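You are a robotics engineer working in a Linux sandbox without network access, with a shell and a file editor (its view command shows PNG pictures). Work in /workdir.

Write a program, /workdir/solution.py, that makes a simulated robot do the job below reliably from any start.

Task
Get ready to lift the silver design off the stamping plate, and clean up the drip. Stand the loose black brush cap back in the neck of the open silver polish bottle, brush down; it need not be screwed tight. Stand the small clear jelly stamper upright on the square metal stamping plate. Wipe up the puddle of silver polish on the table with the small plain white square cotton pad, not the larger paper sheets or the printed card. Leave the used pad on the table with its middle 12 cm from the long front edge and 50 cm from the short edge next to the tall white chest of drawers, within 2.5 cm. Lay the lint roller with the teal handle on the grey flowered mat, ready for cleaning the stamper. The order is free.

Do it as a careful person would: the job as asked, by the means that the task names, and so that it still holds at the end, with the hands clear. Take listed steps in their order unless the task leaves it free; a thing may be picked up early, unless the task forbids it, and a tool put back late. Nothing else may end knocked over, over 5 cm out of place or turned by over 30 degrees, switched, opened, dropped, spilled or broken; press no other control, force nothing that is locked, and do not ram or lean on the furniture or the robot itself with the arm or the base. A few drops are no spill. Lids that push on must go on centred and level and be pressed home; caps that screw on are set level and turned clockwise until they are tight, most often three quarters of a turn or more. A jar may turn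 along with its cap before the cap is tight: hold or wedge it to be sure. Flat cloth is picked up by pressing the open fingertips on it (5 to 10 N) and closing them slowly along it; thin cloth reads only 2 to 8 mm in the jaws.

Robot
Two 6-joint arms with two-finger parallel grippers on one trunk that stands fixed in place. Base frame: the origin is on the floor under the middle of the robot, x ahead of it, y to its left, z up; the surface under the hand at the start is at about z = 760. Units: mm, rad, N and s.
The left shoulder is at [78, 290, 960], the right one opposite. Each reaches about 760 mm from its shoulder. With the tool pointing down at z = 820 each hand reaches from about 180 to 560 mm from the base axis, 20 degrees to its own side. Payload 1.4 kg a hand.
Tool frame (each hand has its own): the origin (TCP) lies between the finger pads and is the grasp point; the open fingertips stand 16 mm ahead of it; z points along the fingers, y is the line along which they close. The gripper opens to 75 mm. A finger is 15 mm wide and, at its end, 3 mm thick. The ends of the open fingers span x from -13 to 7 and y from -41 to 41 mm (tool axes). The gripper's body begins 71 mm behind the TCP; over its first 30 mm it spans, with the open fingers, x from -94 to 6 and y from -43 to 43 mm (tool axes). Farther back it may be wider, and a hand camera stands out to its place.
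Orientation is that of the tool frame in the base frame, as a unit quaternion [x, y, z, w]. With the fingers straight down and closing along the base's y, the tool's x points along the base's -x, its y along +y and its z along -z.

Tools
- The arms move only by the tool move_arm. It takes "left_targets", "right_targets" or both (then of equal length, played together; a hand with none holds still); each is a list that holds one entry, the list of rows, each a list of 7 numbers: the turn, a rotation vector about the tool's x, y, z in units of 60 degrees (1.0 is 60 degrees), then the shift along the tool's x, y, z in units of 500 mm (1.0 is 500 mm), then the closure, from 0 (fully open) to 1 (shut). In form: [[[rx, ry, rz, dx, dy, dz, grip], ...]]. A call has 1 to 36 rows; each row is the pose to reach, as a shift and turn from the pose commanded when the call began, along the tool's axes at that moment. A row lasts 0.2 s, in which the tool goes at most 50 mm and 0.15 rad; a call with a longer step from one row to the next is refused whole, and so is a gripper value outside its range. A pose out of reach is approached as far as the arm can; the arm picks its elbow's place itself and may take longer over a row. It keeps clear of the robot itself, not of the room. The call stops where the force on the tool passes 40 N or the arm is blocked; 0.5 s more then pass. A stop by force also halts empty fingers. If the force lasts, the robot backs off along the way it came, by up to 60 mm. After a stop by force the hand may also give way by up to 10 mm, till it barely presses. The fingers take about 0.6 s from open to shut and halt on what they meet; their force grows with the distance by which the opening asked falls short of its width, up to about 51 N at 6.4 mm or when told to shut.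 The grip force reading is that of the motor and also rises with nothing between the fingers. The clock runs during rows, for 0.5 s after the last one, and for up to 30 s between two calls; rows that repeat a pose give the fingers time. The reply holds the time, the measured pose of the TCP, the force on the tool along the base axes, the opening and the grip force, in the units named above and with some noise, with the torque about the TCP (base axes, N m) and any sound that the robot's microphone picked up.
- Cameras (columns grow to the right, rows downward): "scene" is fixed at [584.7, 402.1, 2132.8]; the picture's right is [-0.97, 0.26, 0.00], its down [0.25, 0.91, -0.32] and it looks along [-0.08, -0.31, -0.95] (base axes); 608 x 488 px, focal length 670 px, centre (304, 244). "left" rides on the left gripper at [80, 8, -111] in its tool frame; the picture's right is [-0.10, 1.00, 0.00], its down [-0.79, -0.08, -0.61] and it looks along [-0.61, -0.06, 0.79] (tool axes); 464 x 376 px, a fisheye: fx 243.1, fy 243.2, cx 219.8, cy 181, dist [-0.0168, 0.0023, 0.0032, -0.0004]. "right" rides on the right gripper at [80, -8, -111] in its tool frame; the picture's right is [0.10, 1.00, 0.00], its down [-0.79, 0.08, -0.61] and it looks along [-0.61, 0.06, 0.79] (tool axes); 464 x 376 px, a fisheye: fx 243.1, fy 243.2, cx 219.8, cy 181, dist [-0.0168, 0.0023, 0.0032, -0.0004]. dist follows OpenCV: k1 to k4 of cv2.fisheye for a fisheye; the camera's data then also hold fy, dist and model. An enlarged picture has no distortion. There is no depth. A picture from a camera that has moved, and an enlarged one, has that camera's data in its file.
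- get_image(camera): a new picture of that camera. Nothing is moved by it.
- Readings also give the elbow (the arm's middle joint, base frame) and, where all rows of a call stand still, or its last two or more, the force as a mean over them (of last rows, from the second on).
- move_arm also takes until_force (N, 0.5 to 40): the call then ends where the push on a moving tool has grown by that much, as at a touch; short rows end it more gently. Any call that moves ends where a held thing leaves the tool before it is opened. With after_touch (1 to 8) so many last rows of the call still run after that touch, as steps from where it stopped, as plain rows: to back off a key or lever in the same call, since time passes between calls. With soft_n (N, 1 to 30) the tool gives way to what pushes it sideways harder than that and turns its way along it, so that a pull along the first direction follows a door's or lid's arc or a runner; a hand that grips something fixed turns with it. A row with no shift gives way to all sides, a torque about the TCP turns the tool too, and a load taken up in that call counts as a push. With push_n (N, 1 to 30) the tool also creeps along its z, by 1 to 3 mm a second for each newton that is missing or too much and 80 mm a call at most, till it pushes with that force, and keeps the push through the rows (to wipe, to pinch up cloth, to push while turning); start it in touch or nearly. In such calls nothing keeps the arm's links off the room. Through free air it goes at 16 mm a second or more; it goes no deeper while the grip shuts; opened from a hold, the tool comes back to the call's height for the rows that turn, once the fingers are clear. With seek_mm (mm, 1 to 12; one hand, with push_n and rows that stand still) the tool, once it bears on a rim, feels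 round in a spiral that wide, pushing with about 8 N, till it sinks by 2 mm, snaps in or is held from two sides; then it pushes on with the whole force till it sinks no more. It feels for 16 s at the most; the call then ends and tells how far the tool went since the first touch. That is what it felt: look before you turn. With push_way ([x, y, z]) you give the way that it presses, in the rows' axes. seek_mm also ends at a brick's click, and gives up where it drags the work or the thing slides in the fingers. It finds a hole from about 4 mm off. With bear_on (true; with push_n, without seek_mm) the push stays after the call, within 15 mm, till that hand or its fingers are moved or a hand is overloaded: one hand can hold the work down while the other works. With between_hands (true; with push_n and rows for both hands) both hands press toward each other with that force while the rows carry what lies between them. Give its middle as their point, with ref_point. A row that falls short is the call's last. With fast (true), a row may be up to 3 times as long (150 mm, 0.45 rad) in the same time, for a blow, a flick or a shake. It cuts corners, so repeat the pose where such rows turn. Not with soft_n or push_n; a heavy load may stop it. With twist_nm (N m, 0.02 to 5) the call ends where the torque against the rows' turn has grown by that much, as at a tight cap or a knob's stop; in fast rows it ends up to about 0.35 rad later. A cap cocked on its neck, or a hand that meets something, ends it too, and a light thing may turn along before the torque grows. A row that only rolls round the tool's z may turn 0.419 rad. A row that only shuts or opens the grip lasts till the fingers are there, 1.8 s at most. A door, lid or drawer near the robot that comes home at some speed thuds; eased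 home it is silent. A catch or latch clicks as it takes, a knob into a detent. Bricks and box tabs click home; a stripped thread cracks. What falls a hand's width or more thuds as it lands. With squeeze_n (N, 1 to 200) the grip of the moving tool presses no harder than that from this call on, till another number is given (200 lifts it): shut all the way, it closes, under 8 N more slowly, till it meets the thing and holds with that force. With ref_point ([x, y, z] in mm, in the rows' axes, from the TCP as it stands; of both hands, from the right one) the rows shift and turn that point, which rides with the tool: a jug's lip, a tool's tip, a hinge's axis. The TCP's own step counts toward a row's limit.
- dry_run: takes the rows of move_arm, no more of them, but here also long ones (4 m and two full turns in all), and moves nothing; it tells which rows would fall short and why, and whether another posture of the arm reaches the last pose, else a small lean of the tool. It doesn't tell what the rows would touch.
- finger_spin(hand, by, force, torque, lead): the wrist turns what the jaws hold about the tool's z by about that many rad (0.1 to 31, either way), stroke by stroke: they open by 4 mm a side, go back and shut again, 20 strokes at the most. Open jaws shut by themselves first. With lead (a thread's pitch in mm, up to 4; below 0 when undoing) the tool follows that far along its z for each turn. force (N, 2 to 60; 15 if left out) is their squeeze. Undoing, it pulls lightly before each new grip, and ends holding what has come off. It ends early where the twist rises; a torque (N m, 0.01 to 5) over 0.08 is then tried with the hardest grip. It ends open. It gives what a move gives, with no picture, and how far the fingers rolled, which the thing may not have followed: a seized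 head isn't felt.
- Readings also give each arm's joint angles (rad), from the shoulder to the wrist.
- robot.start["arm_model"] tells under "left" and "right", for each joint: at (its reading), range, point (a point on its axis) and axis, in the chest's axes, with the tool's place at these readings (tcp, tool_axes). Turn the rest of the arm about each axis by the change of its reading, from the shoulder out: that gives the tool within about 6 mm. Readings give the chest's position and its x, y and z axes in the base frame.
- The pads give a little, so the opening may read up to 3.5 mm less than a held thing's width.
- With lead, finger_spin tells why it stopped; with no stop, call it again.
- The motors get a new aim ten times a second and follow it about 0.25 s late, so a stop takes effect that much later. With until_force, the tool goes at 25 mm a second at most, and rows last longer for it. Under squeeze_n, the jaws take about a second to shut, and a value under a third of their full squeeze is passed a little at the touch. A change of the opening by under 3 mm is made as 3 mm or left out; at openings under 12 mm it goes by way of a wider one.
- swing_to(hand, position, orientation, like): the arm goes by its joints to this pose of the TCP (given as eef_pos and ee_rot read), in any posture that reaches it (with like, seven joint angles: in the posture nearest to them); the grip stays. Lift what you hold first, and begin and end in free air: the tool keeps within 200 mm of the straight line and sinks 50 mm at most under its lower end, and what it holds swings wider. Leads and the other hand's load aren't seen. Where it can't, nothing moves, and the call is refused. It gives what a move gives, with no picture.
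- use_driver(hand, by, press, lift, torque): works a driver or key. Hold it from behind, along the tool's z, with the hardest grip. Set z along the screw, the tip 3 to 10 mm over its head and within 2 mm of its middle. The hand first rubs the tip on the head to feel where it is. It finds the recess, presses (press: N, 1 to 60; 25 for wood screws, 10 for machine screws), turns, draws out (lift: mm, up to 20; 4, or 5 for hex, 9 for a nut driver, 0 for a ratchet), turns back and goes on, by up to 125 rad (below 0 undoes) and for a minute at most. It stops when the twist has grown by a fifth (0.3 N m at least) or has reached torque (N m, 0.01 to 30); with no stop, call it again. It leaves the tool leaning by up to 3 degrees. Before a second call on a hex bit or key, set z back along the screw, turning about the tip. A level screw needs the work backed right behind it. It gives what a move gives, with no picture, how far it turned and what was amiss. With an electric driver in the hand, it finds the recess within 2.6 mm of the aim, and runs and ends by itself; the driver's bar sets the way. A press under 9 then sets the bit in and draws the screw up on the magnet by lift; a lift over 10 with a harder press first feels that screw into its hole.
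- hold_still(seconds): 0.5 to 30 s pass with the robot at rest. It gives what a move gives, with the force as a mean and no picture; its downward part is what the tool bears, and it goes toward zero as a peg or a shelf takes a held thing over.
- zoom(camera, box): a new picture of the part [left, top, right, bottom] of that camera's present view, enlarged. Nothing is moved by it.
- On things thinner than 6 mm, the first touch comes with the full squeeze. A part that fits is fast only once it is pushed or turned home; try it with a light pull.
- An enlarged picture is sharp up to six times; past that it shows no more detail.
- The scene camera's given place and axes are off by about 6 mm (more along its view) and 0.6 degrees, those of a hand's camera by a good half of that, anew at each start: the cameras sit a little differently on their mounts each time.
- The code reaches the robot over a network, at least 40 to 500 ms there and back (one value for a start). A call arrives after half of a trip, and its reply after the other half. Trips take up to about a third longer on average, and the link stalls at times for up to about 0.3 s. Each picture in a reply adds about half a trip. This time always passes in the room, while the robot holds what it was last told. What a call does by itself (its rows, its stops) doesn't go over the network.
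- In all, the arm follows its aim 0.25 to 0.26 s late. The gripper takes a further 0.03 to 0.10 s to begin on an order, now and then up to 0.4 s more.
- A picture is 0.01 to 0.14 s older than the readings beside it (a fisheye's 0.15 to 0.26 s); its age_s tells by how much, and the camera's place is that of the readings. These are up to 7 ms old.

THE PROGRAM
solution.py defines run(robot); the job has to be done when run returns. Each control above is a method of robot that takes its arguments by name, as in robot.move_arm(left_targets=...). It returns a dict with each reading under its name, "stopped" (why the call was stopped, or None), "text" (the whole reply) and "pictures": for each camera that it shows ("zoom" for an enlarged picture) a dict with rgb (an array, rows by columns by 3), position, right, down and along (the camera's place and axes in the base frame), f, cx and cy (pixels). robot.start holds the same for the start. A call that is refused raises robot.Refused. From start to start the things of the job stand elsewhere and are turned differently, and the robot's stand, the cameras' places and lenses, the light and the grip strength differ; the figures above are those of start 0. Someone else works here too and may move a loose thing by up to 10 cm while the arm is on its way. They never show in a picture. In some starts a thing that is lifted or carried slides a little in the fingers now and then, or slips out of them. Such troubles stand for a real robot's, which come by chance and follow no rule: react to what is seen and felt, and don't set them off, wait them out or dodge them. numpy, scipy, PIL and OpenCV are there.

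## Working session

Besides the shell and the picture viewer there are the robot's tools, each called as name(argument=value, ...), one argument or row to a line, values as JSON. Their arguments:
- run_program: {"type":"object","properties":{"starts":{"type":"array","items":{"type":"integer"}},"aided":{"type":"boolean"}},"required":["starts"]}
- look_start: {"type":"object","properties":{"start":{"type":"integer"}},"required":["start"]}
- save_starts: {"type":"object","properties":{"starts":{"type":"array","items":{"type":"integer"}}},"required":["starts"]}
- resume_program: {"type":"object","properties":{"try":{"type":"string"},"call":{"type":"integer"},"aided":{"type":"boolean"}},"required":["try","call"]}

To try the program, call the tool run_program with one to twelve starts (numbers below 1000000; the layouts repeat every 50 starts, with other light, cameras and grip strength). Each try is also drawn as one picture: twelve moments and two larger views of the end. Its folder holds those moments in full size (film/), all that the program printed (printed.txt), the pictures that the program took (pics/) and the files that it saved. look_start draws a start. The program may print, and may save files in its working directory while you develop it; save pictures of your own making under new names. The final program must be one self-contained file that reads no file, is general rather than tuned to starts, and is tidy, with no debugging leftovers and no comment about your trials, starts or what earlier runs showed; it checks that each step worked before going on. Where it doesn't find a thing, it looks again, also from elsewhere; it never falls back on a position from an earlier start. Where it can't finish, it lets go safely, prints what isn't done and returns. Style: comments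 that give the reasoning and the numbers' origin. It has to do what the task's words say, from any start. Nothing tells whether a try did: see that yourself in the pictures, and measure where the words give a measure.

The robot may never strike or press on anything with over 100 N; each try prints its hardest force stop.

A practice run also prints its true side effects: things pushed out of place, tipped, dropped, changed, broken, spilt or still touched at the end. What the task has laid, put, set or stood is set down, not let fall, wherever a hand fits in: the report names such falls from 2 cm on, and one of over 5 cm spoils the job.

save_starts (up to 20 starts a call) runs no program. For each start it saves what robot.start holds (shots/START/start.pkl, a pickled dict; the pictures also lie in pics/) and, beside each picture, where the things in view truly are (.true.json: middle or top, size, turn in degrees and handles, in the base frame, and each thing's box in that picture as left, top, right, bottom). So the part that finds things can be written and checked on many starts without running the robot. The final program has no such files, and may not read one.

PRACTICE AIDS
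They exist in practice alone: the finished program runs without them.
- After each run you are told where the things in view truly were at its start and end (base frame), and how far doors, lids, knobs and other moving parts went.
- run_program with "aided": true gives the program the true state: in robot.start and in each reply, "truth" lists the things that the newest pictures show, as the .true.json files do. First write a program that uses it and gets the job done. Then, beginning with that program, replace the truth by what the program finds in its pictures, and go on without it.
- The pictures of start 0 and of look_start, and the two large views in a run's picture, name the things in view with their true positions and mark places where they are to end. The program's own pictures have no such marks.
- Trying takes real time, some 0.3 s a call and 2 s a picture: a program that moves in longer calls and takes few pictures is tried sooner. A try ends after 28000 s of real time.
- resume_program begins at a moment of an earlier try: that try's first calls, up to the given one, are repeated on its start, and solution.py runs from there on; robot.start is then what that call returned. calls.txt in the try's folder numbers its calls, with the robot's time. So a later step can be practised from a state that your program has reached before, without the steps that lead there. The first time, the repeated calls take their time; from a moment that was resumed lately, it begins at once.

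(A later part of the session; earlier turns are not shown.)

View /workdir/v/a.png

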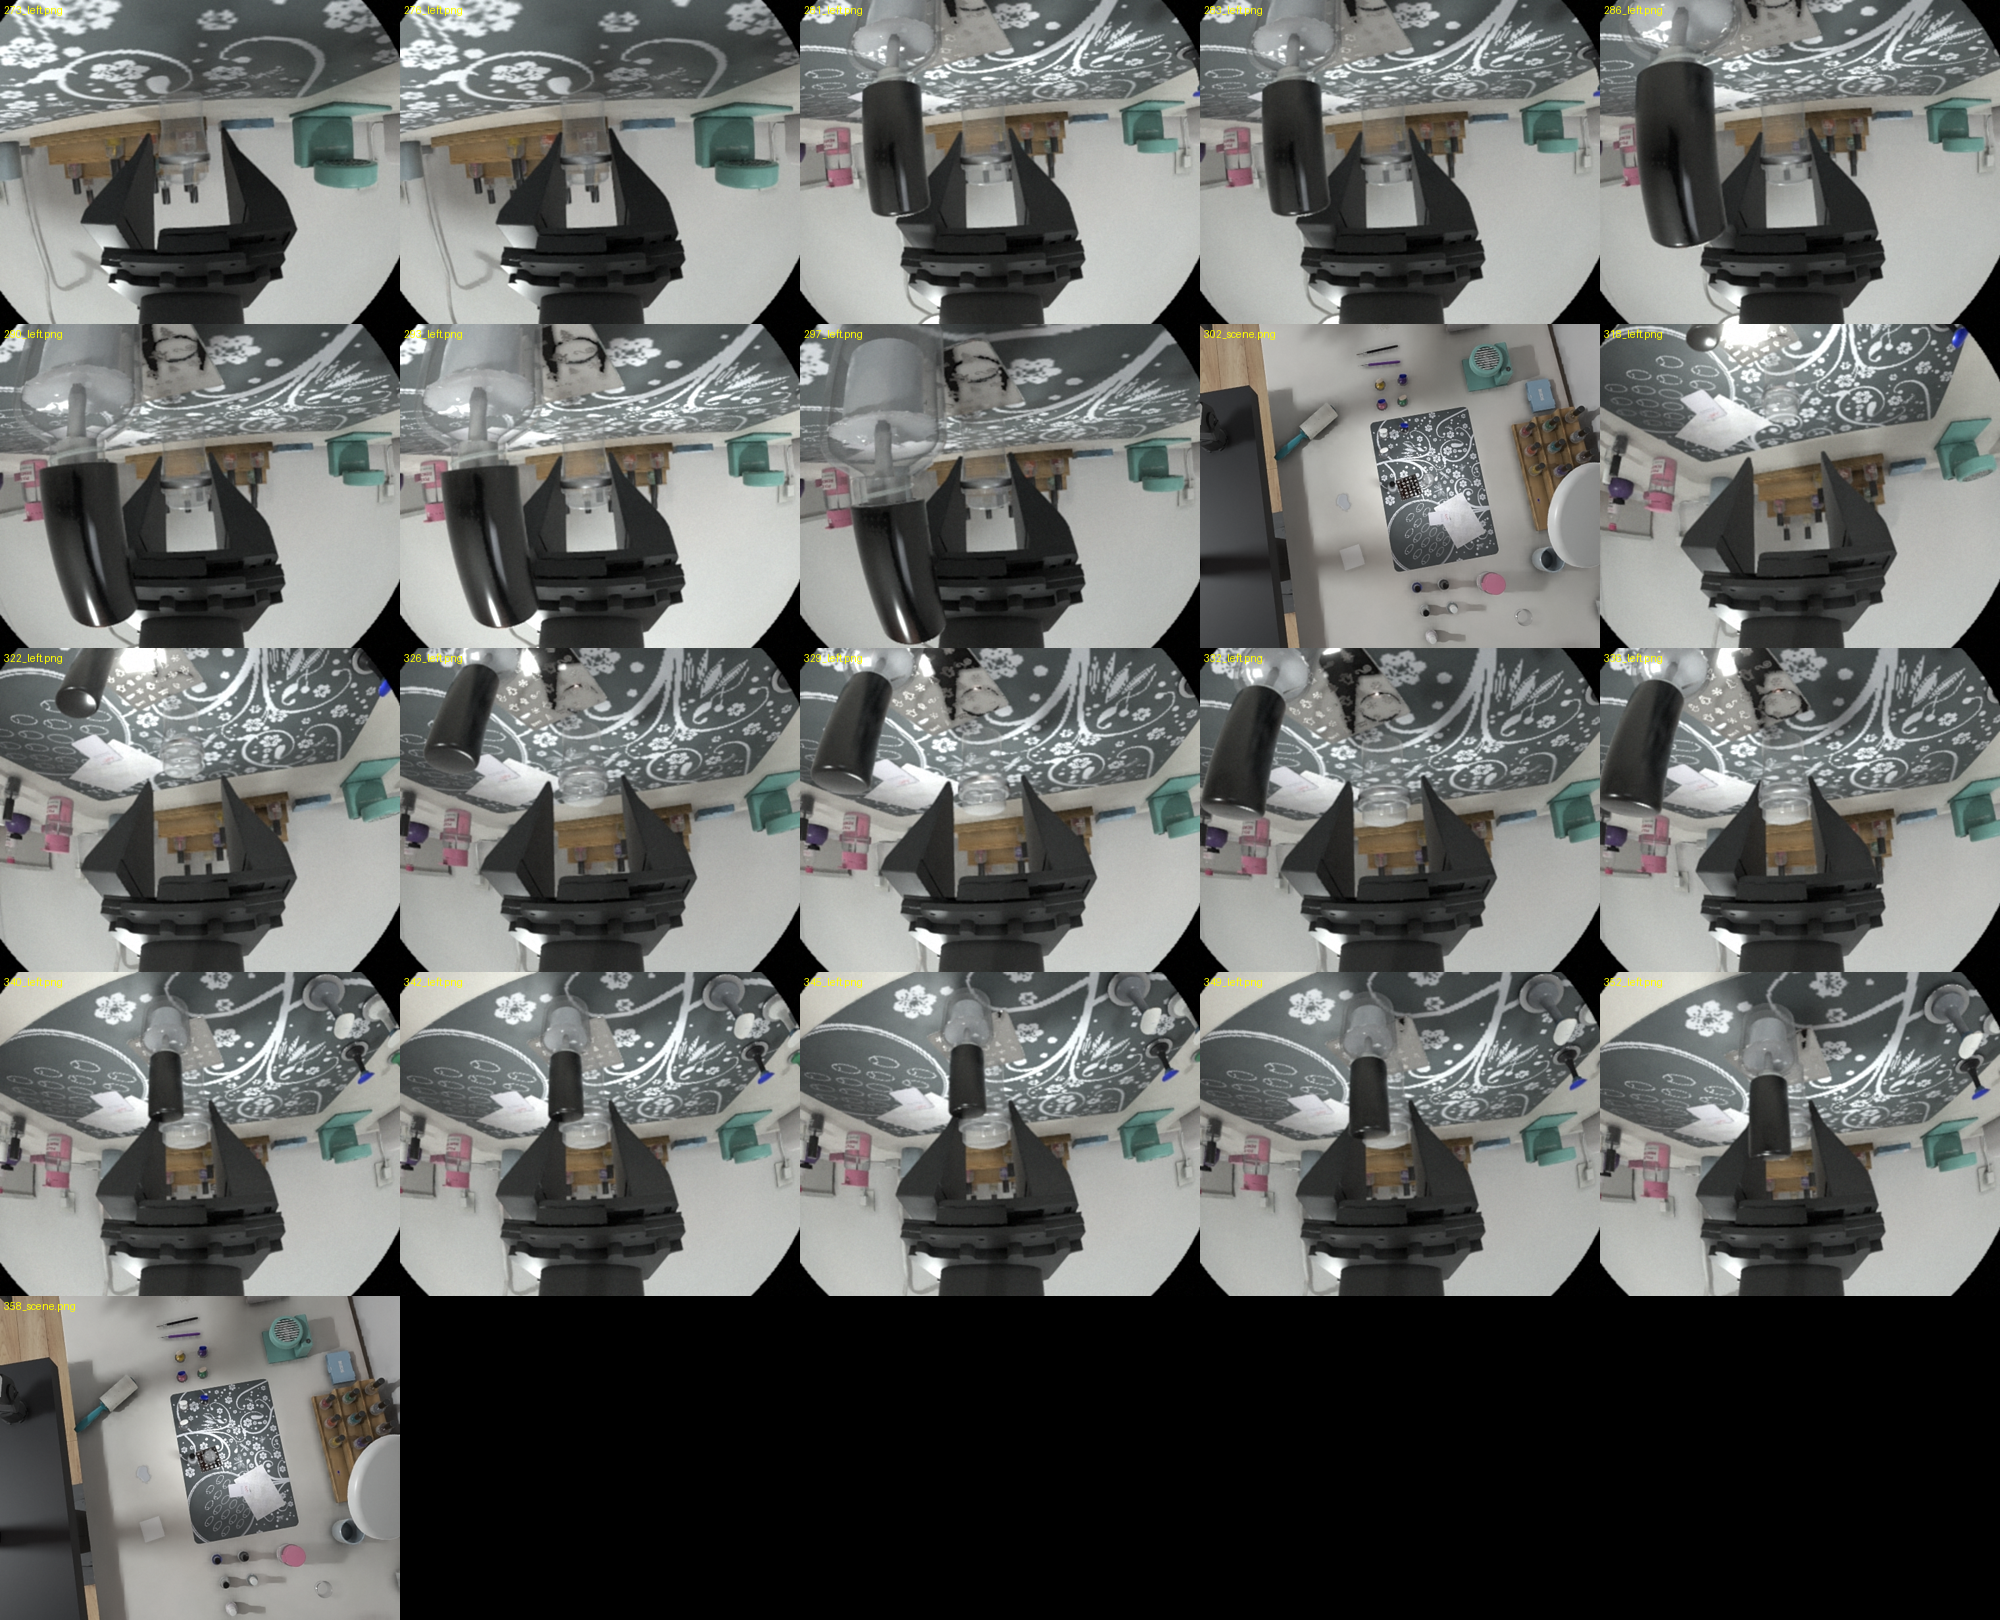

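```bash
cd /workdir && cat src/c_arm.py && cat t121.py
```

```text
# ---------------------------------------------------------------- arms

# Joint ranges and link lengths as robot.start["arm_model"] gives them (its third joint is fixed).
LOW = np.array([-2.583, -1.536, 0.035, -1.536, 0.035, -2.059])
HIGH = np.array([3.019, 2.059, 3.054, 1.536, 3.107, 2.059])
UPPER_ARM, FOREARM, FOREARM_BEND = 264.0, np.hypot(60, 245), np.arctan2(60, 245)
WRIST_TO_TCP = np.array([44.0, 0.0, 166.3])
OPEN = 75.0
# A finger's outline as its camera sees it, in tool axes, with y counted from the pad.
FINGER = np.array([(-29, 0, -14), (-20.5, 0, 0), (-8, 0, 15.5), (6.5, 0, 15.5), (6.5, 1.9, 15.8), (6.5, 2.3, 15.2),
                   (6.5, 4.3, 4), (6.5, 6.4, -8), (6.5, 7.8, -16)])


class Arm:
    """One arm. Poses given to it and by it are true ones, as the hand camera sees them on the mat.

    The readings differ from the truth mostly by a fixed offset of each joint. These offsets are
    fitted to all sightings so far; what is left of the last sighting is applied near to it.
    """

    # Expected sizes of: joint offsets, the shoulder's place, the links' sag.
    PRIOR = np.array([0.04] * 6 + [8.0] * 3 + [0.015] * 2)

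    def __init__(self, robot, side):
        self.robot, self.side = robot, side
        self.sign = 1.0 if side == "right" else -1.0
        self.reply = robot.start
        self.face(0.0)
        self.closure = 0.0
        self.mat = None
        self.errors = np.zeros(len(self.PRIOR))
        self.sightings = []
        self.rest = None
        self.lens = View(robot.start["pictures"][side])
        p, R = np.array(self.reply[side + "_eef_pos"]), Rotation.from_quat(self.reply[side + "_ee_rot"]).as_matrix()
        self.mount = R.T @ (self.lens.C - p), R.T @ self.lens.R

    # -- readings and kinematics

    def face(self, facing):
        self.facing, self.shoulder = facing, turn(2, facing) @ [60.0, -300.0 * self.sign, 960.0]
        self.anchor()

    def joints(self):
        return np.delete(self.reply[self.side + "_joint angles"], 2)

    def width(self):
        return self.reply[self.side + "_width"]

    def range(self, x):
        """The level distance of places from the shoulder."""
        return np.linalg.norm(x[..., :2] - self.shoulder[:2], axis=-1)

    def links(self, q):
        """Shoulder, elbow, both wrist points, and the tool's place and axes, for joint angles."""
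        R = turn(2, self.facing + self.sign * q[..., 0])
        points = [self.shoulder + R @ [20.0, 0, 0]]
        for joint, link in ((1, [0, 0, UPPER_ARM]), (2, [-60.0, 0, 245]), (3, [0, 0, 74.0])):
            R = R @ turn(1, q[..., joint])
            points.append(points[-1] + R @ link)
        R = R @ turn(0, self.sign * (q[..., 4] - np.pi / 2)) @ turn(2, self.sign * q[..., 5])
        return (*points, points[-1] + R @ WRIST_TO_TCP, R)

    def forward(self, q):
        return self.links(q)[4:]

    def inverse(self, p, R):
        """Joint angles (elbow up) for tool poses, and by how much the arm could stretch farther."""
        x, z = R[..., 0], R[..., 2]
        wrist = p - R @ WRIST_TO_TCP - self.shoulder
        azimuth = np.arctan2(wrist[..., 1], wrist[..., 0])
        out, side = heading(azimuth), heading(azimuth + np.pi / 2)
        pitch = np.arctan2((z * out).sum(-1), z[..., 2]) % (2 * np.pi)
        r = (wrist * out).sum(-1) - 20 - 74 * np.sin(pitch)
        h = wrist[..., 2] - 74 * np.cos(pitch)
        span = np.hypot(r, h)
        bend = np.arccos(np.clip((span ** 2 - UPPER_ARM ** 2 - FOREARM ** 2) / (2 * UPPER_ARM * FOREARM), -1, 1))
        lift = np.arctan2(r, h) - np.arctan2(FOREARM * np.sin(bend), UPPER_ARM + FOREARM * np.cos(bend))
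        x0 = np.cos(pitch)[..., None] * out - np.sin(pitch)[..., None] * UP
        roll = np.arctan2((x * np.cross(z, x0)).sum(-1), (x * x0).sum(-1))
        yaw = -np.arcsin(np.clip((z * side).sum(-1), -1, 1))
        elbow = bend + FOREARM_BEND
        base = (azimuth - self.facing + np.pi) % (2 * np.pi) - np.pi
        q = [self.sign * base, lift, elbow, pitch - lift - elbow, np.pi / 2 + self.sign * yaw, self.sign * roll]
        return np.stack(q, -1), UPPER_ARM + FOREARM - span

    def _offsets(self, q, errors):
        sag = np.zeros_like(q)
        forearm = np.sin(q[..., 1] + q[..., 2] - FOREARM_BEND)
        sag[..., 1] = errors[9] * (np.sin(q[..., 1]) + forearm / 2)
        sag[..., 2] = errors[10] * forearm
        return errors[:6] + sag

    def _modelled(self, q, errors):
        p, R = self.forward(q + self._offsets(q, errors))
        return p + errors[6:9], R

    def _leftover(self, q):
        if self.rest is None:
            return np.zeros(6)
        near, rest = self.rest
        return np.exp(-np.sum((q - near) ** 2, -1) / 0.25)[..., None] * rest

    def true_pose(self, q):
        p, R = self._modelled(q, self.errors)
        rest = self._leftover(q)
        return p + rest[..., :3], spin(rest[..., 3:]) @ R

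    def pose(self):
        return self.true_pose(self.joints())

    def solve(self, p, R):
        """The joint readings at which the tool truly has a pose, and the reach to spare."""
        p = p - self.errors[6:9]
        q, _ = self.inverse(p, R)
        rest = self._leftover(q - self._offsets(q, self.errors))
        q, spare = self.inverse(p - rest[..., :3], spin(-rest[..., 3:]) @ R)
        q = q - self._offsets(q, self.errors)
        bend = q[..., 2] - FOREARM_BEND  # the controller, too, must take the elbow for bent
        return q, np.minimum(spare, (UPPER_ARM + FOREARM) * bend * np.abs(bend) / 8)

    def toward(self, p, lean, roll=0.0):
        """Joint angles with the fingers leaning outward at a place, or as near to it as the arm gets."""
        out = unit((p - self.shoulder) * [1, 1, 0])
        R = leaning(np.arctan2(out[1], out[0]), lean) @ turn(2, roll)
        q, spare = self.solve(p - np.arange(0, 400, 10)[:, None] * out, R)
        return q[np.argmax(spare > 6)]

    # -- the hand camera

    def _camera(self, p, R):
        return p + R @ self.mount[0], R @ self.mount[1]

    def find_fingers(self):
        """Corrects the camera's place on the hand by the outlines of the open fingers."""
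        p, R = self.pose()
        view = self.enlarged(p + np.array([[6, 39, 15], [6, -39, 15]]) @ R.T, 14).placed(*self.mount)
        finger = polyline(FINGER, 4) + [0, self.width() / 2, 0]
        offset = np.zeros(3)
        for blur, reach, step, halvings in ((3, 12, 1, 0), (1.2, 1, 0.25, 1)):
            edges = Edges(view, blur)
            offset, score = search(lambda v: edges.score([v[:, None] + finger * [1, s, 1] for s in (1, -1)]),
                                   offset, [reach] * 3, [step] * 3, halvings)
        if score > 0.55:
            self.mount = self.mount[0] - offset, self.mount[1]
        return score > 0.55

    def camera(self):
        return self.lens.placed(*self._camera(*self.pose()))

    def picture(self):
        picture = self.robot.get_image(camera=self.side)["pictures"][self.side]
        return View(picture).placed(*self._camera(*self.pose()))

    def enlarged(self, points, margin=8):
        """An enlarged picture of the part of the view that holds the points."""
        camera = self.camera()
        uv = camera.pixels(points)
        half = max((np.ptp(uv, axis=0) / 2).max() + margin, 40)
        middle = (uv.min(0) + uv.max(0)) / 2
        box = np.concatenate([np.maximum(middle - half, 0), np.minimum(middle + half, camera.size)])
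        if (box[2:] - box[:2]).min() < 20:
            raise Trouble("the place to look at is out of the hand camera's view")
        view = View(self.robot.zoom(camera=self.side, box=box.tolist())["pictures"]["zoom"])
        return view.placed(camera.C, camera.R)

    def locate(self):
        """Finds the hand's true pose over the mat. Returns the picture, or None if it did not."""
        self.reply = self.robot.hold_still(seconds=0.5)
        picture = self.picture()
        view = self.mat.locate(picture, 12) if self.sightings else None
        view = view or self.mat.locate(picture, 36)  # 6 degrees and 20 mm at the worst
        if view is None:
            return None
        q = self.joints()
        self.sightings = [s for s in self.sightings if np.abs(s[0] - q).max() > 0.04] + [(q, view.C, view.R)]
        qs, Cs, Rs = map(np.array, zip(*self.sightings))

        def misses(errors):  # the joints' play is about 1.5 mm and 0.3 degrees
            C, R = self._camera(*self._modelled(qs, errors))
            turns = rotvec(R @ Rs.transpose(0, 2, 1))
            return np.concatenate([(C - Cs).ravel() / 1.5, turns.ravel() / 0.005, errors / self.PRIOR])

        self.errors = least_squares(misses, self.errors, x_scale=self.PRIOR, loss="soft_l1", f_scale=2).x
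        R = view.R @ self.mount[1].T
        p_model, R_model = self._modelled(q, self.errors)
        self.rest = q, np.concatenate([view.C - R @ self.mount[0] - p_model, rotvec(R @ R_model.T)])
        return view

    # -- motion

    def anchor(self):
        """Counts the aim, which the readings do not tell, from where the arm now rests."""
        self.aim = self.forward(self.joints())

    def droop(self):
        """How far the tool hangs below its aim."""
        return self.aim[0][2] - self.forward(self.joints())[0][2]

    def play(self, poses, opening=None, **options):
        """Sends poses (as the readings count them), a row each."""
        if opening is not None:
            self.closure = float(np.clip(1 - opening / OPEN, 0, 1))
        for first in range(0, len(poses), 36):
            p0, R0 = self.aim
            part = poses[first:first + 36]
            rows = [[*(rotvec(R0.T @ R) / (np.pi / 3)), *(R0.T @ (p - p0) / 500), self.closure] for p, R in part]
            self.reply = self.robot.move_arm(**{self.side + "_targets": [np.array(rows).tolist()]}, **options)
            self.aim = part[-1]
            if self.reply["stopped"] or "out of reach" in self.reply["text"]:
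                self.anchor()
                raise Trouble(f"the {self.side} arm was stopped: {self.reply['stopped'] or 'out of reach'}")

    @staticmethod
    def feasible(stations):
        """The elbow stays bent, 5 mm short of full reach, where the controller is still steady.

        Shoulder and wrist make up for that, so that only reach is lost.
        """
        stations = np.asarray(stations)
        lacking = np.maximum(FOREARM_BEND + 0.28 - stations[..., 2:3], 0)
        return np.clip(stations + lacking * [0, -0.5, 1, -0.5, 0, 0], LOW + 0.005, HIGH - 0.005)

    def rows(self, stations, step):
        """Poses along straight lines in joint space, from the present aim through the stations."""
        poses, q0 = [], self.inverse(*self.aim)[0]
        for q1 in stations:
            p, R = self.forward(np.linspace(q0, q1, 21))
            longest = max(np.linalg.norm(np.diff(p, axis=0), axis=1).max() / step,
                          np.linalg.norm(rotvec(R[1:] @ R[:-1].transpose(0, 2, 1)), axis=1).max() / 0.13)
            count = max(1, int(np.ceil(20 * longest)))
            poses += zip(*self.forward(np.linspace(q0, q1, count + 1)[1:]))
            q0 = q1
        return poses

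    def swing(self, stations, step=40, opening=None):
        """A move through free air that ends with a dying wiggle.

        The wiggle frees the joints of their friction's lag (up to 10 mm), so that the arm rests
        where it is aimed.
        """
        stations, wiggle = self.feasible(stations), np.array([1, 1, -1, 1.5, 1.5, 1.5]) * 0.014
        ending = [np.clip(stations[-1] + a * wiggle, LOW, HIGH) for a in (1, -0.8, 0.6, -0.4, 0.2, 0)]
        self.play(self.rows(stations, step) + [self.forward(q) for q in ending], opening)
        self.anchor()

    def glide(self, stops, step=2.5, R=None, **options):
        """Goes through true places near by, at step mm a row, and turns to R if that is far off.

        The aim keeps the lead that it has on the tool, so the joints' friction costs nothing as long
        as they keep their direction. A turn reverses some of them, and spoils the place by 2 mm.
        """
        p, axes = self.pose()
        turning = rotvec((axes if R is None else R) @ axes.T)
        turning *= np.linalg.norm(turning) > 0.035
        path = np.vstack([p, stops])
        lengths = np.linalg.norm(np.diff(path, axis=0, prepend=path[:1]), axis=1).cumsum()
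        parts = np.linspace(0, 1, int(max(lengths[-1] / step, np.linalg.norm(turning) / 0.03)) + 2)
        points = np.stack([np.interp(parts * lengths[-1], lengths, c) for c in path.T], 1)
        q, _ = self.solve(points, spin(parts[:, None] * turning) @ axes)
        self.play(list(zip(*self.forward(self.feasible(self.inverse(*self.aim)[0] + q[1:] - q[0])))), **options)

    def approach(self, p, R):
        self.glide(p, R=R)
        self.locate()

    def nudge(self, target, point=np.zeros(3)):
        """Takes a point of the tool (in its axes) to a place near by; returns how it is seen to miss.

        Only the base, the shoulder and the wrist's pitch move, which hardly turns the tool. The
        elbow's friction would swallow 2 degrees at each change of direction.
        """
        steps = np.eye(6)[[0, 1, 3]]
        p, R = self.true_pose(self.joints() + 1e-3 * np.vstack([np.zeros(6), steps]))
        places = p + R @ point
        change = 1e-3 * np.linalg.solve((places[1:] - places[0]).T, target - places[0]) @ steps
        self.play(self.rows([self.feasible(self.inverse(*self.aim)[0] + change)], 2.5))
        self.locate()
        p, R = self.pose()
        return p + R @ point - target

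    def settle(self, p, within, tries=3):
        """Nudges the hand to a place, till it is seen within so many mm of it, level and in height."""
        for _ in range(tries):
            miss = self.nudge(p)
            if np.linalg.norm(miss[:2]) < within[0] and abs(miss[2]) < within[1]:
                return
        if np.linalg.norm(miss) > 7:
            raise Trouble(f"the {self.side} hand does not get to where it is sent")

    def rise(self, height):
        """The aim goes 8 mm farther than the tool is to, for the play of the joints as they reverse."""
        p = self.pose()[0]
        self.glide([raised(self, p, h) + 8 * UP for h in (10, height)], 6)

    def withdraw(self):
        """Goes up, as far as it can reach, and parks."""
        p, R = self.pose()
        with contextlib.suppress(Trouble):
            self.rise(50)
        with contextlib.suppress(Trouble):
            self.swing([self.solve(raised(self, p, 130), R)[0]])
        self.park()

    def jaws(self, opening, **options):
        self.play([self.aim] * 3, opening, **options)
        return self.width()

    def aside(self, x, y, azimuth):
        """Joint angles for a high place, fingers down; x ahead of the robot, y and azimuth to the arm's side."""
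        p = turn(2, self.facing) @ [x, -y * self.sign, 1005.0]
        return self.inverse(p, leaning(self.facing - azimuth * self.sign, 0.0))[0]

    def park(self):
        """Goes where the arm hides nothing from the scene camera."""
        thrice(lambda: self.swing([self.aside(300, 400, 0.5), self.aside(130, 490, 1.22)]))
"first and last survey of plain runs, as plans of the table before the mat"
import sys,glob,json,cv2,numpy as np,solution_067 as M
from PIL import Image
def load(f):
    d=json.load(open(f));d['rgb']=np.array(Image.open(f[:-5]+'.png').convert('RGB'));return d
def one(run):
    fs=sorted(glob.glob(f'runs/{run}/pics/*.json'),key=lambda f:int(f.split('/')[-1].split('_')[0]))
    eye=json.load(open([f for f in fs if f.endswith('_scene.json')][0]))['position']
    groups=[[]]
    for f in fs:
        d=json.load(open(f))
        if np.allclose(d['position'],eye,atol=1):
            if f.endswith('_scene.json') and groups[-1]: groups.append([])
            if f.endswith('_zoom.json'): groups[-1].append(f)
    groups=[g for g in groups if len({json.load(open(f))['f'] for f in g})>1]
    out=[]
    for g in (groups[0],groups[-1]):
        V=[M.View(load(f)) for f in g]
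        if not out: c,yaw=M.find_mat(M.View(load([f for f in fs if 'scene' in f][-1])),np.array([600,0,761.]),84)
        P=M.grid(c+M.turn(2,yaw)@[-130,-20,0],(240,290),1.5,yaw)
        im=M.mosaic(V,P).astype(np.uint8);cv2.putText(im,run[9:],(2,12),0,.45,(255,0,0));out.append(im)
    return np.hstack(out)
ims=[one(r) for r in sys.argv[1:]]
while len(ims)%2: ims.append(0*ims[0])
Image.fromarray(np.vstack([np.hstack(ims[i:i+2]) for i in range(0,len(ims),2)])).save('v/b.png')
```

```bash
cd /workdir && cat src/d_plan.py src/f_survey.py
```

```text
# ---------------------------------------------------------------- planning

def hand_shape(arm, opening):
    """The hand as balls (x, y, z, radius) in tool axes; from its description and side views."""
    balls = []
    for z, back, thick in ((15.5, -9, 3), (9, -14, 3.5), (2, -19, 4.5), (-6, -25, 6), (-14, -30, 9.5),
                           (-23, -37, 13), (-33, -47, 17.5), (-45, -63, 23), (-57, -86, 28)):
        for x in np.linspace(6.5, back, int((6.5 - back) / 10) + 2):
            for y in (opening / 2, opening / 2 + thick):
                balls += [(x, y, z, 0), (x, -y, z, 0)]
    for x in np.linspace(-2, -89, 6):
        for y in np.linspace(-1, 1, 6):
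            balls += [(x, y * max(38, opening / 2 + 21), -69, 9), (x, y * 38, -86, 9)]
    balls += [(-44, 0, -110, 34), (-44, 0, -135, 34), (-44, 0, -165, 40), (-44, 0, -200, 40), (-85, 0, -103, 16)]
    x, y, z = arm.mount[0]
    balls += [(rod, y, z - 12, 7) for rod in range(-10, 80, 10)] + [(x + 7.5, y, z - 10, 18)]
    return np.array(balls, float)


# An obstacle is a pair: a function that gives the level distance of points from it, and its top.
TABLE = (lambda points: np.zeros(points.shape[:-1]), MAT_Z)


def block(x, radius, top, half=(0, 0), ahead=0.0):
    """An obstacle at a thing's place: a rectangle, so far ahead along its heading, with a rim."""
    R = turn(2, x[2] if len(x) > 2 else 0.0)[:2, :2]

    def distance(points):
        local = (points[..., :2] - x[:2]) @ R - [ahead, 0]
        return np.linalg.norm(np.maximum(np.abs(local) - half, 0), axis=-1) - radius

    return distance, top


def robot_stand(facing):
    """The plate that bears the robot's arms; it may jut over the table."""
    return block(np.array([0, 0, facing]), 0, 863, (122, 420), 47)


def clearance(balls, p, R, obstacles):
    """For each pose, the least gap between balls that ride with it and the obstacles."""
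    def least(k):
        points = p[k, None] + balls[:, :3] @ R[k].transpose(0, 2, 1)
        radii = np.broadcast_to(balls[:, 3], points.shape[:2])
        gaps = np.full(radii.shape, 40.0)
        for distance, top in obstacles:
            low = points[..., 2] - radii < top + 40
            gap = np.hypot(np.maximum(distance(points[low]), 0), np.maximum(points[low][:, 2] - top, 0)) - radii[low]
            gaps[low] = np.minimum(gaps[low], gap)
        return gaps.min(1)

    return in_parts(least, np.arange(len(p)), 1000)


def raised(arm, p, height, plumb=10.0):
    """A place over p: straight up at first, then also a little nearer, for the reach's sake."""
    return p + height * UP - 0.25 * max(height - plumb, 0) * unit((p - arm.shoulder) * [1, 1, 0])


def stretch(arm, p, R, plumb=10.0):
    """How near poses and the way down to them are to the arm's limits; infinite beyond them."""
    cost = 0.0
    for place in (p, raised(arm, p, max(45, plumb), plumb)):
        q, spare = arm.solve(place, R)
        room = np.minimum(q - LOW, HIGH - q).min(-1)
        near = 2 * np.exp(-np.abs(spare) / 8) + np.exp(-np.abs(room) / 0.06)
        cost = cost + np.where((spare > 5) & (room > 0.02), near, np.inf)
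    return cost


def crowding(arm, p, R, opening, obstacles, plumb=10.0):
    """How near the hand comes to things, at poses and on the way down; infinite where it touches."""
    balls = hand_shape(arm, opening)
    gaps = [clearance(balls, raised(arm, p, height, plumb), R, obstacles) for height in (0, 12, 28)]
    gap = np.min(gaps + [clearance(balls[balls[:, 2] < -20], p, R, [TABLE])], 0)
    return np.where(gap > 1.5, 3 * np.exp(-np.abs(gap) / 5), np.inf)


def cheapest(cost, further):
    """The least of cost + further(indices) and its index; further is slow, and never below 0."""
    order = np.argsort(cost)[:min(np.isfinite(cost).sum(), 12000)]
    best = (np.inf, 0)
    for first in range(0, len(order), 400):
        part = order[first:first + 400]
        if cost[part[0]] > best[0]:
            break
        total = cost[part] + further(part)
        best = min(best, (total.min(), part[total.argmin()]))
    return best


def grasp_axes(axis, across, pitch, roll):
    """Tool axes for holding a rod: the fingers close across it and point pitch off its axis.

    They come from the side opposite to across, rolled about the axis; the hand's body lies over
    the end to which the axis points, its camera over the other.
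    """
    inward = np.cos(roll)[:, None] * across + np.sin(roll)[:, None] * np.cross(axis, across)
    z = np.cos(pitch)[:, None] * axis + np.sin(pitch)[:, None] * inward
    x = np.cos(pitch)[:, None] * inward - np.sin(pitch)[:, None] * axis
    return np.stack([x, np.cross(z, x), z], -1)


# ---------------------------------------------------------------- the table as a whole

class Survey:
    """What the scene camera shows while the arms are parked.

    left tells where things were last left, and stands where the nail stands were at the last look.
    """

    def __init__(self, mat, robot_stand, left, stands):
        self.mat, self.robot_stand = mat, robot_stand
        mat.refresh()
        self.half = np.abs(mat.outline() - mat.centre).max(0)[:2]
        self.near = Plan(mat.views, mat.centre, self.half, 0.4, 25)
        middle, half = at_height(mat.centre + [-130, 40, 0], TABLE_Z), (320, 500)
        self.wide = Plan(mat.scene.cover(corners(middle, half), 0.9), middle, half, 1.0)
        self.places, self.left = {}, left
        for shape in (BOTTLE, CAPPED, PLATE, CAP, STAMPER):
            self.seek(shape, self.near)
        for shape in (ROLLER, PAD):
            self.seek(shape, self.wide)
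        self.stands = self._stands(stands)
        self.clutter = self._clutter()

    def __getitem__(self, shape):
        return self.places.get(shape)

    def candidates(self, shape, plan):
        """The places in a plan at which a thing may be, with their scores, the best first."""
        found = shape.find(plan, 16, self.left.get(shape))
        if shape is STAMPER:  # the rings of stands and bottles are like its own, but far clearer
            rings = [ring for rival in (NAIL_STAND, BOTTLE, CAPPED) for ring in rival.find(plan, 16)]
            found = [(x, score) for x, score in found
                     if all(np.linalg.norm(x - place) > 26 or rival < max(0.45, 1.3 * score) for place, rival in rings)]
        return [(x, score) for x, score in found if self._credible(shape, x)]

    def seek(self, shape, plan):
        """Notes the place at which a plan shows a thing, if it does."""
        for x, score in self.candidates(shape, plan)[:1]:
            if score > shape.least:
                self.places[shape] = x

    def _credible(self, shape, x):
        if shape is CAPPED:  # the other bottles have caps, too
            return self[BOTTLE] is None and CAPPED in self.left and np.linalg.norm(x - self.left[CAPPED]) < 110
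        if shape is CAP:
            return self[CAPPED] is None
        if shape is PLATE:  # a corner of the mat has two of its sides
            return self.on_mat(lifted(x, MAT_Z), 36)
        return shape is not PAD or not self.on_mat(lifted(x, MAT_Z), 0)  # the sheets lie on the mat

    def _stands(self, earlier):
        """Those in sight, and those that a fallen roller may hide."""
        roller = [] if self[ROLLER] is None else ROLLER.blocks(self[ROLLER])
        hidden = [x for x in earlier if any(distance(x) < 25 for distance, _ in roller)]
        others, stands = [x for x in (self[BOTTLE], self[CAPPED], self[STAMPER]) if x is not None], []
        for x in [x for x, score in NAIL_STAND.find(self.near) if score > NAIL_STAND.least] + hidden:
            if all(np.linalg.norm(x - other) > 29 for other in others + stands):  # nearer, it is the same ring
                stands.append(x)
        return stands

    def on_mat(self, points, margin):
        return (np.abs(self.mat.local(points)) < MAT_HALF - margin).all(-1)

    def around(self):
        """A sharp plan that also takes in the table round the mat."""
        return Plan(self.mat.scene.cover(self.mat.outline(125), 0.4), self.mat.centre, self.half + 125, 0.4)

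    def loose_things(self, without=None):
        things = [(shape, x) for shape, x in self.places.items() if shape is not without]
        things += [(NAIL_STAND, x) for x in self.stands]
        return [part for shape, x in things for part in shape.blocks(x)] + self.clutter

    def obstacles(self, without=None):
        return self.loose_things(without) + [self.robot_stand]

    def _clutter(self):
        """Whatever has sharp edges beside and behind the mat, taken as tall as it might be for its width."""
        plan = self.wide
        shade = np.log(plan.view.rgb + 12.0)
        sharp = np.linalg.norm(plan.blurred(shade, 0.9) - plan.blurred(shade, 2.5), axis=2) > 0.04
        off_mat = ~self.on_mat(plan.points, -9)
        sharp &= ndimage.minimum_filter(plan.seen, 15) & off_mat
        sharp &= self.mat.local(plan.points)[..., 0] > -MAT_HALF[0] - 10
        for shape, x in self.places.items():
            for distance, _ in shape.blocks(x):
                sharp &= plan.map(distance) > 20
        found = []
        for gap, width, height in ((3, 4, 15), (8, 22, 72), (3, 58, 180)):  # pens, polish bottles, jars
            mask = ndimage.binary_fill_holes(cv2.morphologyEx(np.uint8(broad(sharp, 1)), cv2.MORPH_CLOSE, disc(gap)))
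            found.append((plan.distance_to(broad(mask & off_mat, width / 2)), TABLE_Z + height))
        return found

    def bare_mat(self, without):
        """A function that tells how far points lie inside the part of the mat on which nothing else is."""
        plan = self.near
        shade, mat = np.log(grey(plan.view.rgb) + 12), plan.map(lambda p: self.on_mat(p, 0)) & plan.seen
        pale = np.maximum(plan.relief, shade - np.percentile(shade[mat], 30) - 0.25)
        taken = broad(plan.blurred(pale, 1.0) > 0.3, 14 / plan.step) | ~mat  # sheets and cards
        things = self.obstacles(without)
        if self[PLATE] is not None:
            things.append(block(self[PLATE], 0, MAT_Z, (30, 30)))
        for distance, _ in things:
            taken |= plan.map(distance) < 1
        inside = plan.distance_to(taken)
        return lambda points: inside(points) * self.on_mat(points, 0)

    def puddles(self, plan):
        """The patches of polish on the bare table, as their points in a plan of 1 mm, the largest first.

        Silver is hardly darker than the table, but bluer by about 8 per cent, also in a shadow.
        The film that wiping leaves is bluer by 4 at the most.
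        """
        shade = np.log(plan.view.rgb + 12.0)
        tint = plan.blurred(shade[..., 2] - shade[..., 0], 1.5)
        tint -= cv2.resize(ndimage.median_filter(tint[::5, ::5], 19), tuple(plan.view.size))
        before_mat = -MAT_HALF[0] - self.mat.local(plan.points)[..., 0]
        bare = ndimage.minimum_filter(plan.seen, 15) & (before_mat > 10) & (before_mat < 215)  # within the table
        things = self.obstacles() + ([] if self[PAD] is None else [block(self[PAD], 0, TABLE_Z, (27, 27))])
        for distance, _ in things:
            bare &= plan.map(distance) > 5
        distance, top = self.robot_stand  # it is bluish, too, and may be in the line of sight
        bare &= plan.map(lambda p: distance(plan.view.C + (p - plan.view.C) / plan.zoom(top))) > 20
        bluish = np.uint8(broad((tint > 0.03) & bare, 2))
        labels, _ = ndimage.label(cv2.morphologyEx(bluish, cv2.MORPH_CLOSE, disc(8)))  # a shadow can split it
        found = []
        for label, box in enumerate(ndimage.find_objects(labels), 1):
            around = tuple(slice(max(side.start - 8, 0), side.stop + 8) for side in box)
            patch = labels[around] == label
            plain = np.abs(plan.relief[around][cv2.dilate(np.uint8(patch), disc(7)) > 0]) < 0.4
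            blue = tint[around][patch]
            if (blue > 0.045).sum() > 40 and blue.max() < 0.2 and max(patch.shape) < 120 and plain.mean() > 0.95:
                found.append(np.float64(plan.points[around][patch]))
        return sorted(found, key=len, reverse=True)


def table_edge(view, start, out, half, least):
    """A point of the table's edge and its outward direction, if so many mm of it are seen; else None.

    It is sought along rays from start outward, up to half to either side. The wooden floor beyond
    the edge is far redder than the table; a shadow's edge makes no such step.
    """
    side, offsets, reach = np.cross(UP, out), np.arange(-half, half + 1, 2.0), np.arange(360.0)
    points = start + offsets[:, None, None] * side + reach[:, None] * out
    shade = np.log(view.sample(points) + 12.0)
    step = ndimage.gaussian_filter(shade[..., 0] - shade[..., 2], (0.7, 3), order=(0, 1))
    step *= ndimage.minimum_filter1d(view.inset(points) > 0, 17, axis=1)
    first = (step > 0.015).argmax(1)
    k, rise = peak(np.where(np.abs(reach - first[:, None] - 5) <= 8, step, 0))
    offsets, k = offsets[rise > 0.02], k[rise > 0.02]
    votes = np.vstack([np.abs(k - reach[:, None] - slope * offsets) < 2 for slope in np.linspace(-0.1, 0.1, 41)])
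    good = votes[votes.sum(1).argmax()]
    if 2 * good.sum() < least:
        return None
    slope, place = np.polyfit(offsets[good], k[good], 1)
    middle = offsets[good].mean()
    return start + middle * side + (place + slope * middle) * out, unit(out - slope * side)
```

```bash
cd /workdir && sed -n 150,329p src/a_core.py; cat same.py | head -40
```

```text
        """How many pixels inside the picture's frame the points fall."""
        uv = self.pixels(points)
        return np.minimum(uv, self.size - 1 - uv).min(-1)

    def sample(self, points, image=None):
        uv = self.pixels(points).astype(np.float32)
        return cv2.remap(self.rgb if image is None else image, uv, None, cv2.INTER_LINEAR,
                         borderMode=cv2.BORDER_REPLICATE)


def mosaic(views, points):
    """Colours of a 2-D array of points, blended from overlapping views; black where unseen."""
    def blend(rows):
        total = np.zeros(rows.shape, np.float32)
        weight = np.zeros(rows.shape[:2] + (1,), np.float32)
        for view in views:
            w = np.clip(view.inset(rows), 0, 30)[..., None]
            if w.any():
                total += view.sample(rows) * w
                weight += w
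        return total / np.maximum(weight, 1e-6)

    return in_parts(blend, points, 100)


class SceneCamera:
    """The fixed camera. Its given place is only approximate, until the mat has refined it."""

    def __init__(self, robot, facing):
        view, R = View(robot.start["pictures"]["scene"]), turn(2, facing)
        self.robot, self.view = robot, view.placed(R @ view.C, R @ view.R)

    def picture(self):
        picture = self.robot.get_image(camera="scene")["pictures"]["scene"]
        return View(picture).placed(self.view.C, self.view.R)

    def cover(self, outline, step):
        """Enlarged pictures that together show a convex outline at about step mm a pixel."""
        view = self.view
        uv = view.pixels(outline)
        depth = (outline.mean(0) - view.C) @ view.R[:, 2]
        size = view.size * np.clip(step * view.f[0] / depth, 1 / 6, 1)
        low = np.clip(uv.min(0), 0, view.size - size)
        high = np.clip(uv.max(0) - size, low, view.size - size)
        counts = np.ceil((high - low) / (0.95 * size)).astype(int) + 1
        views = []
        for u, v in zip(*combinations(*(np.linspace(*a) for a in zip(low, high, counts)))):
            box = np.float32([u, v] + size * np.array([[0, 0], [1, 0], [1, 1], [0, 1]]))
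            if cv2.intersectConvexConvex(box, np.float32(uv))[0] > 1:
                reply = self.robot.zoom(camera="scene", box=box[[0, 2]].ravel().tolist())
                views.append(View(reply["pictures"]["zoom"]).placed(view.C, view.R))
        return views


def find_mat(view, near, widest):
    """Middle and turn of the rectangle of the mat's size that is darker inside than outside on all four sides."""
    step, best = 4.0, (0.0,)
    nx, ny = np.round(MAT_HALF / step).astype(int)
    for yaw in np.radians(np.arange(-widest, widest + 1, 1.5)):
        points = grid(near, (400, 520), step, yaw)
        shade = np.log(grey(view.sample(points)) + 5)
        score = 0.0
        for axis, half, length in ((0, nx, ny), (1, ny, nx)):
            rise = np.roll(shade, -2, axis) - np.roll(shade, 2, axis)
            for side in (1, -1):
                edge = ndimage.uniform_filter1d(np.clip(side * rise, -0.4, 0.4), 2 * length, 1 - axis)
                score = score + np.roll(edge, -side * half, axis) / 4
        k = np.unravel_index(score.argmax(), score.shape)
        best = max(best, (score[k], points[k], yaw), key=lambda b: b[0])
    if best[0] < 0.12:
        raise Trouble("the mat is not in sight")
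    return best[1:]


class Mat:
    """The flowered mat: a sharp top view of it is the map by which the hands find their place."""

    HALF, STEP = MAT_HALF + 25, 0.4

    def __init__(self, scene, near):
        self.scene, self.centre, self._rays = scene, near, {}
        self.refresh(trust=1.0)

    def outline(self, margin=0.0):
        return corners(self.centre, MAT_HALF + margin, self.yaw)

    def local(self, points):
        return ((points - self.centre) @ turn(2, self.yaw))[..., :2]

    def refresh(self, trust=1e4):
        """Finds the mat and maps it. Only the first time may that move the scene camera's place."""
        self.centre, self.yaw = find_mat(self.scene.picture(), self.centre, 30)
        self._fit_edges(self.scene.cover(self.outline(30), self.STEP), trust)
        shade = grey(mosaic(self.views, grid(self.centre, self.HALF, self.STEP, self.yaw)))
        self._soft = cv2.GaussianBlur(shade, (0, 0), 1.2) * (ndimage.minimum_filter(shade, 9) > 0)

    def _fit_edges(self, views, trust):
        """Four straight edges of known length fix the camera's height and lean over the table."""
        given, centre, yaw = self.scene.view, self.centre, self.yaw
        v = np.zeros(9)

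        def errors(v, edges):
            camera, R = given.nudged(v), turn(2, yaw + v[8])
            off = [((camera.hit(uv, MAT_Z) - centre - [v[6], v[7], 0]) @ R)[:, axis] - place
                   for axis, place, uv in edges]
            return np.concatenate(off + [trust * v[:3] / 0.06, trust * v[3:6] / 50])

        for reach in (12, 3, 1.5):
            edges, camera = [], given.nudged(v)
            self.views = [view.placed(camera.C, camera.R) for view in views]
            for axis, side in ((0, 1), (0, -1), (1, 1), (1, -1)):
                along = np.arange(20 - MAT_HALF[1 - axis], MAT_HALF[1 - axis] - 20, 3.0)
                out = side * turn(2, self.yaw)[:, axis]
                line = self.centre + MAT_HALF[axis] * out + along[:, None] * turn(2, self.yaw)[:, 1 - axis]
                shade = grey(mosaic(self.views, line[:, None] + np.arange(-reach, reach, 0.2)[:, None] * out))
                k, rise = peak(ndimage.gaussian_filter1d(shade, 2, axis=1, order=1))
                good = (rise > 2) & (shade.min(1) > 0)
                found = line + (0.2 * k - reach)[:, None] * out
                edges.append((axis, side * MAT_HALF[axis], camera.pixels(found[good])))
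            fit = least_squares(errors, v, args=(edges,), loss="cauchy", f_scale=reach / 10,
                                x_scale=[0.001] * 3 + [1] * 5 + [0.001])
            v = fit.x
            self.centre, self.yaw = centre + [v[6], v[7], 0], yaw + v[8]
        if (np.abs(fit.fun) < 0.3).sum() < 150:
            raise Trouble("the mat's edges are not clear")
        self.scene.view = camera = given.nudged(v)
        self.views = [view.placed(camera.C, camera.R) for view in views]

    def _expected(self, view):
        """The map as a camera would see it, and where it is known."""
        key = (*view.f, *view.centre)
        if key not in self._rays:
            u, v = ((np.arange(2 * n) + 0.5) / 2 - 0.5 for n in view.size)
            pixels = np.stack(np.meshgrid(u, v), -1)
            self._rays[key] = in_parts(lambda rows: np.float32(view.rays(rows) @ view.R), pixels, 100)
        d = self._rays[key] @ (view.R.T @ turn(2, self.yaw)).astype(np.float32)
        start, drop = np.float32(self.local(view.C) + self.HALF), np.float32(MAT_Z - view.C[2])
        place = (start + d[..., :2] * (drop / np.minimum(d[..., 2:], -1e-3))) / self.STEP
        image = cv2.remap(self._soft, place[..., ::-1].copy(), None, cv2.INTER_LINEAR)
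        image, known = (cv2.resize(a, tuple(view.size), interpolation=cv2.INTER_AREA)
                        for a in (image, np.float32(image > 0)))
        return image, known > 0.99

    def _matches(self, view, shade, reach, half):
        """Map points and the pixels at which the patches round them are really seen."""
        expected, known = self._expected(view)
        known = ndimage.minimum_filter(known, 2 * half + 1, mode="constant")
        padded = cv2.copyMakeBorder(shade, *[reach] * 4, cv2.BORDER_REPLICATE)
        pairs = []
        for y, x in np.argwhere(known[::half, ::half]) * half:
            patch = expected[y - half:y + half + 1, x - half:x + half + 1]
            if patch.std() < 8:
                continue
            window = padded[y - half:y + half + 1 + 2 * reach, x - half:x + half + 1 + 2 * reach]
            fit = cv2.matchTemplate(window, patch, cv2.TM_CCOEFF_NORMED)
            _, best, _, (i, j) = cv2.minMaxLoc(fit)
            if best > 0.65 and 0 < min(i, j) and max(i, j) < 2 * reach:
                pairs.append((x, y, x + peak(fit[j])[0] - reach, y + peak(fit[:, i])[0] - reach))
        pairs = np.array(pairs, float).reshape(-1, 4)
        return view.hit(pairs[:, :2], MAT_Z), pairs[:, 2:]

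    def locate(self, view, reach):
        """A hand camera's true place, searched within reach pixels; None if the match is poor."""
        shade, v = grey(view.rgb), np.zeros(6)

        def errors(v, points, seen):
            return np.concatenate([(view.nudged(v).pixels(points) - seen).ravel(), v[:3] * 2, v[3:] / 30])

        for reach, half in ((reach, 14), (6, 10), (3, 8), (3, 8), (3, 8)):
            found, before = self._matches(view.nudged(v), shade, reach, half), v
            if len(found[0]) < 12:
                return None
            for scale in (reach / 3, reach / 10):
                fit = least_squares(errors, v, args=found, loss="cauchy", f_scale=scale,
                                    x_scale=[0.005] * 3 + [1] * 3)
                v = fit.x
            if reach == 3 and np.abs(v - before)[3:].max() < 0.3:
                break
        good = np.linalg.norm(fit.fun[:-6].reshape(-1, 2), axis=1) < 0.6
        return view.nudged(v) if good.sum() >= 45 and good.mean() > 0.6 else None
"largest difference between the rows that the sources give in a replay and those recorded"
import sys,dev,numpy as np,time
M=dev.load();M.Job.TRIES=4
class R(dev.Replay):
    d=[]
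    def __getattr__(s,name):
        f=dev.Replay.__getattr__(s,name)
        def call(**kw):
            r=f(**kw);old=s.C[s.n][1]
            for k in kw:
                if k.endswith('targets'):
                    s.d.append((np.abs(np.array(kw[k][0][-1])-old[k][0][-1])[3:6].max()*500 if k in old else 999,s.n))
            return r
        return call
r=R(sys.argv[1])
try: M.run(r)
except dev.End as e: print('end',e)
d=np.array(r.d);print(r.n,'mm: median',np.median(d[:,0]).round(3),'over 0.5:',[(round(a,1),int(n)) for a,n in d if a>.5][:12],'cpu',round(time.process_time()))
```

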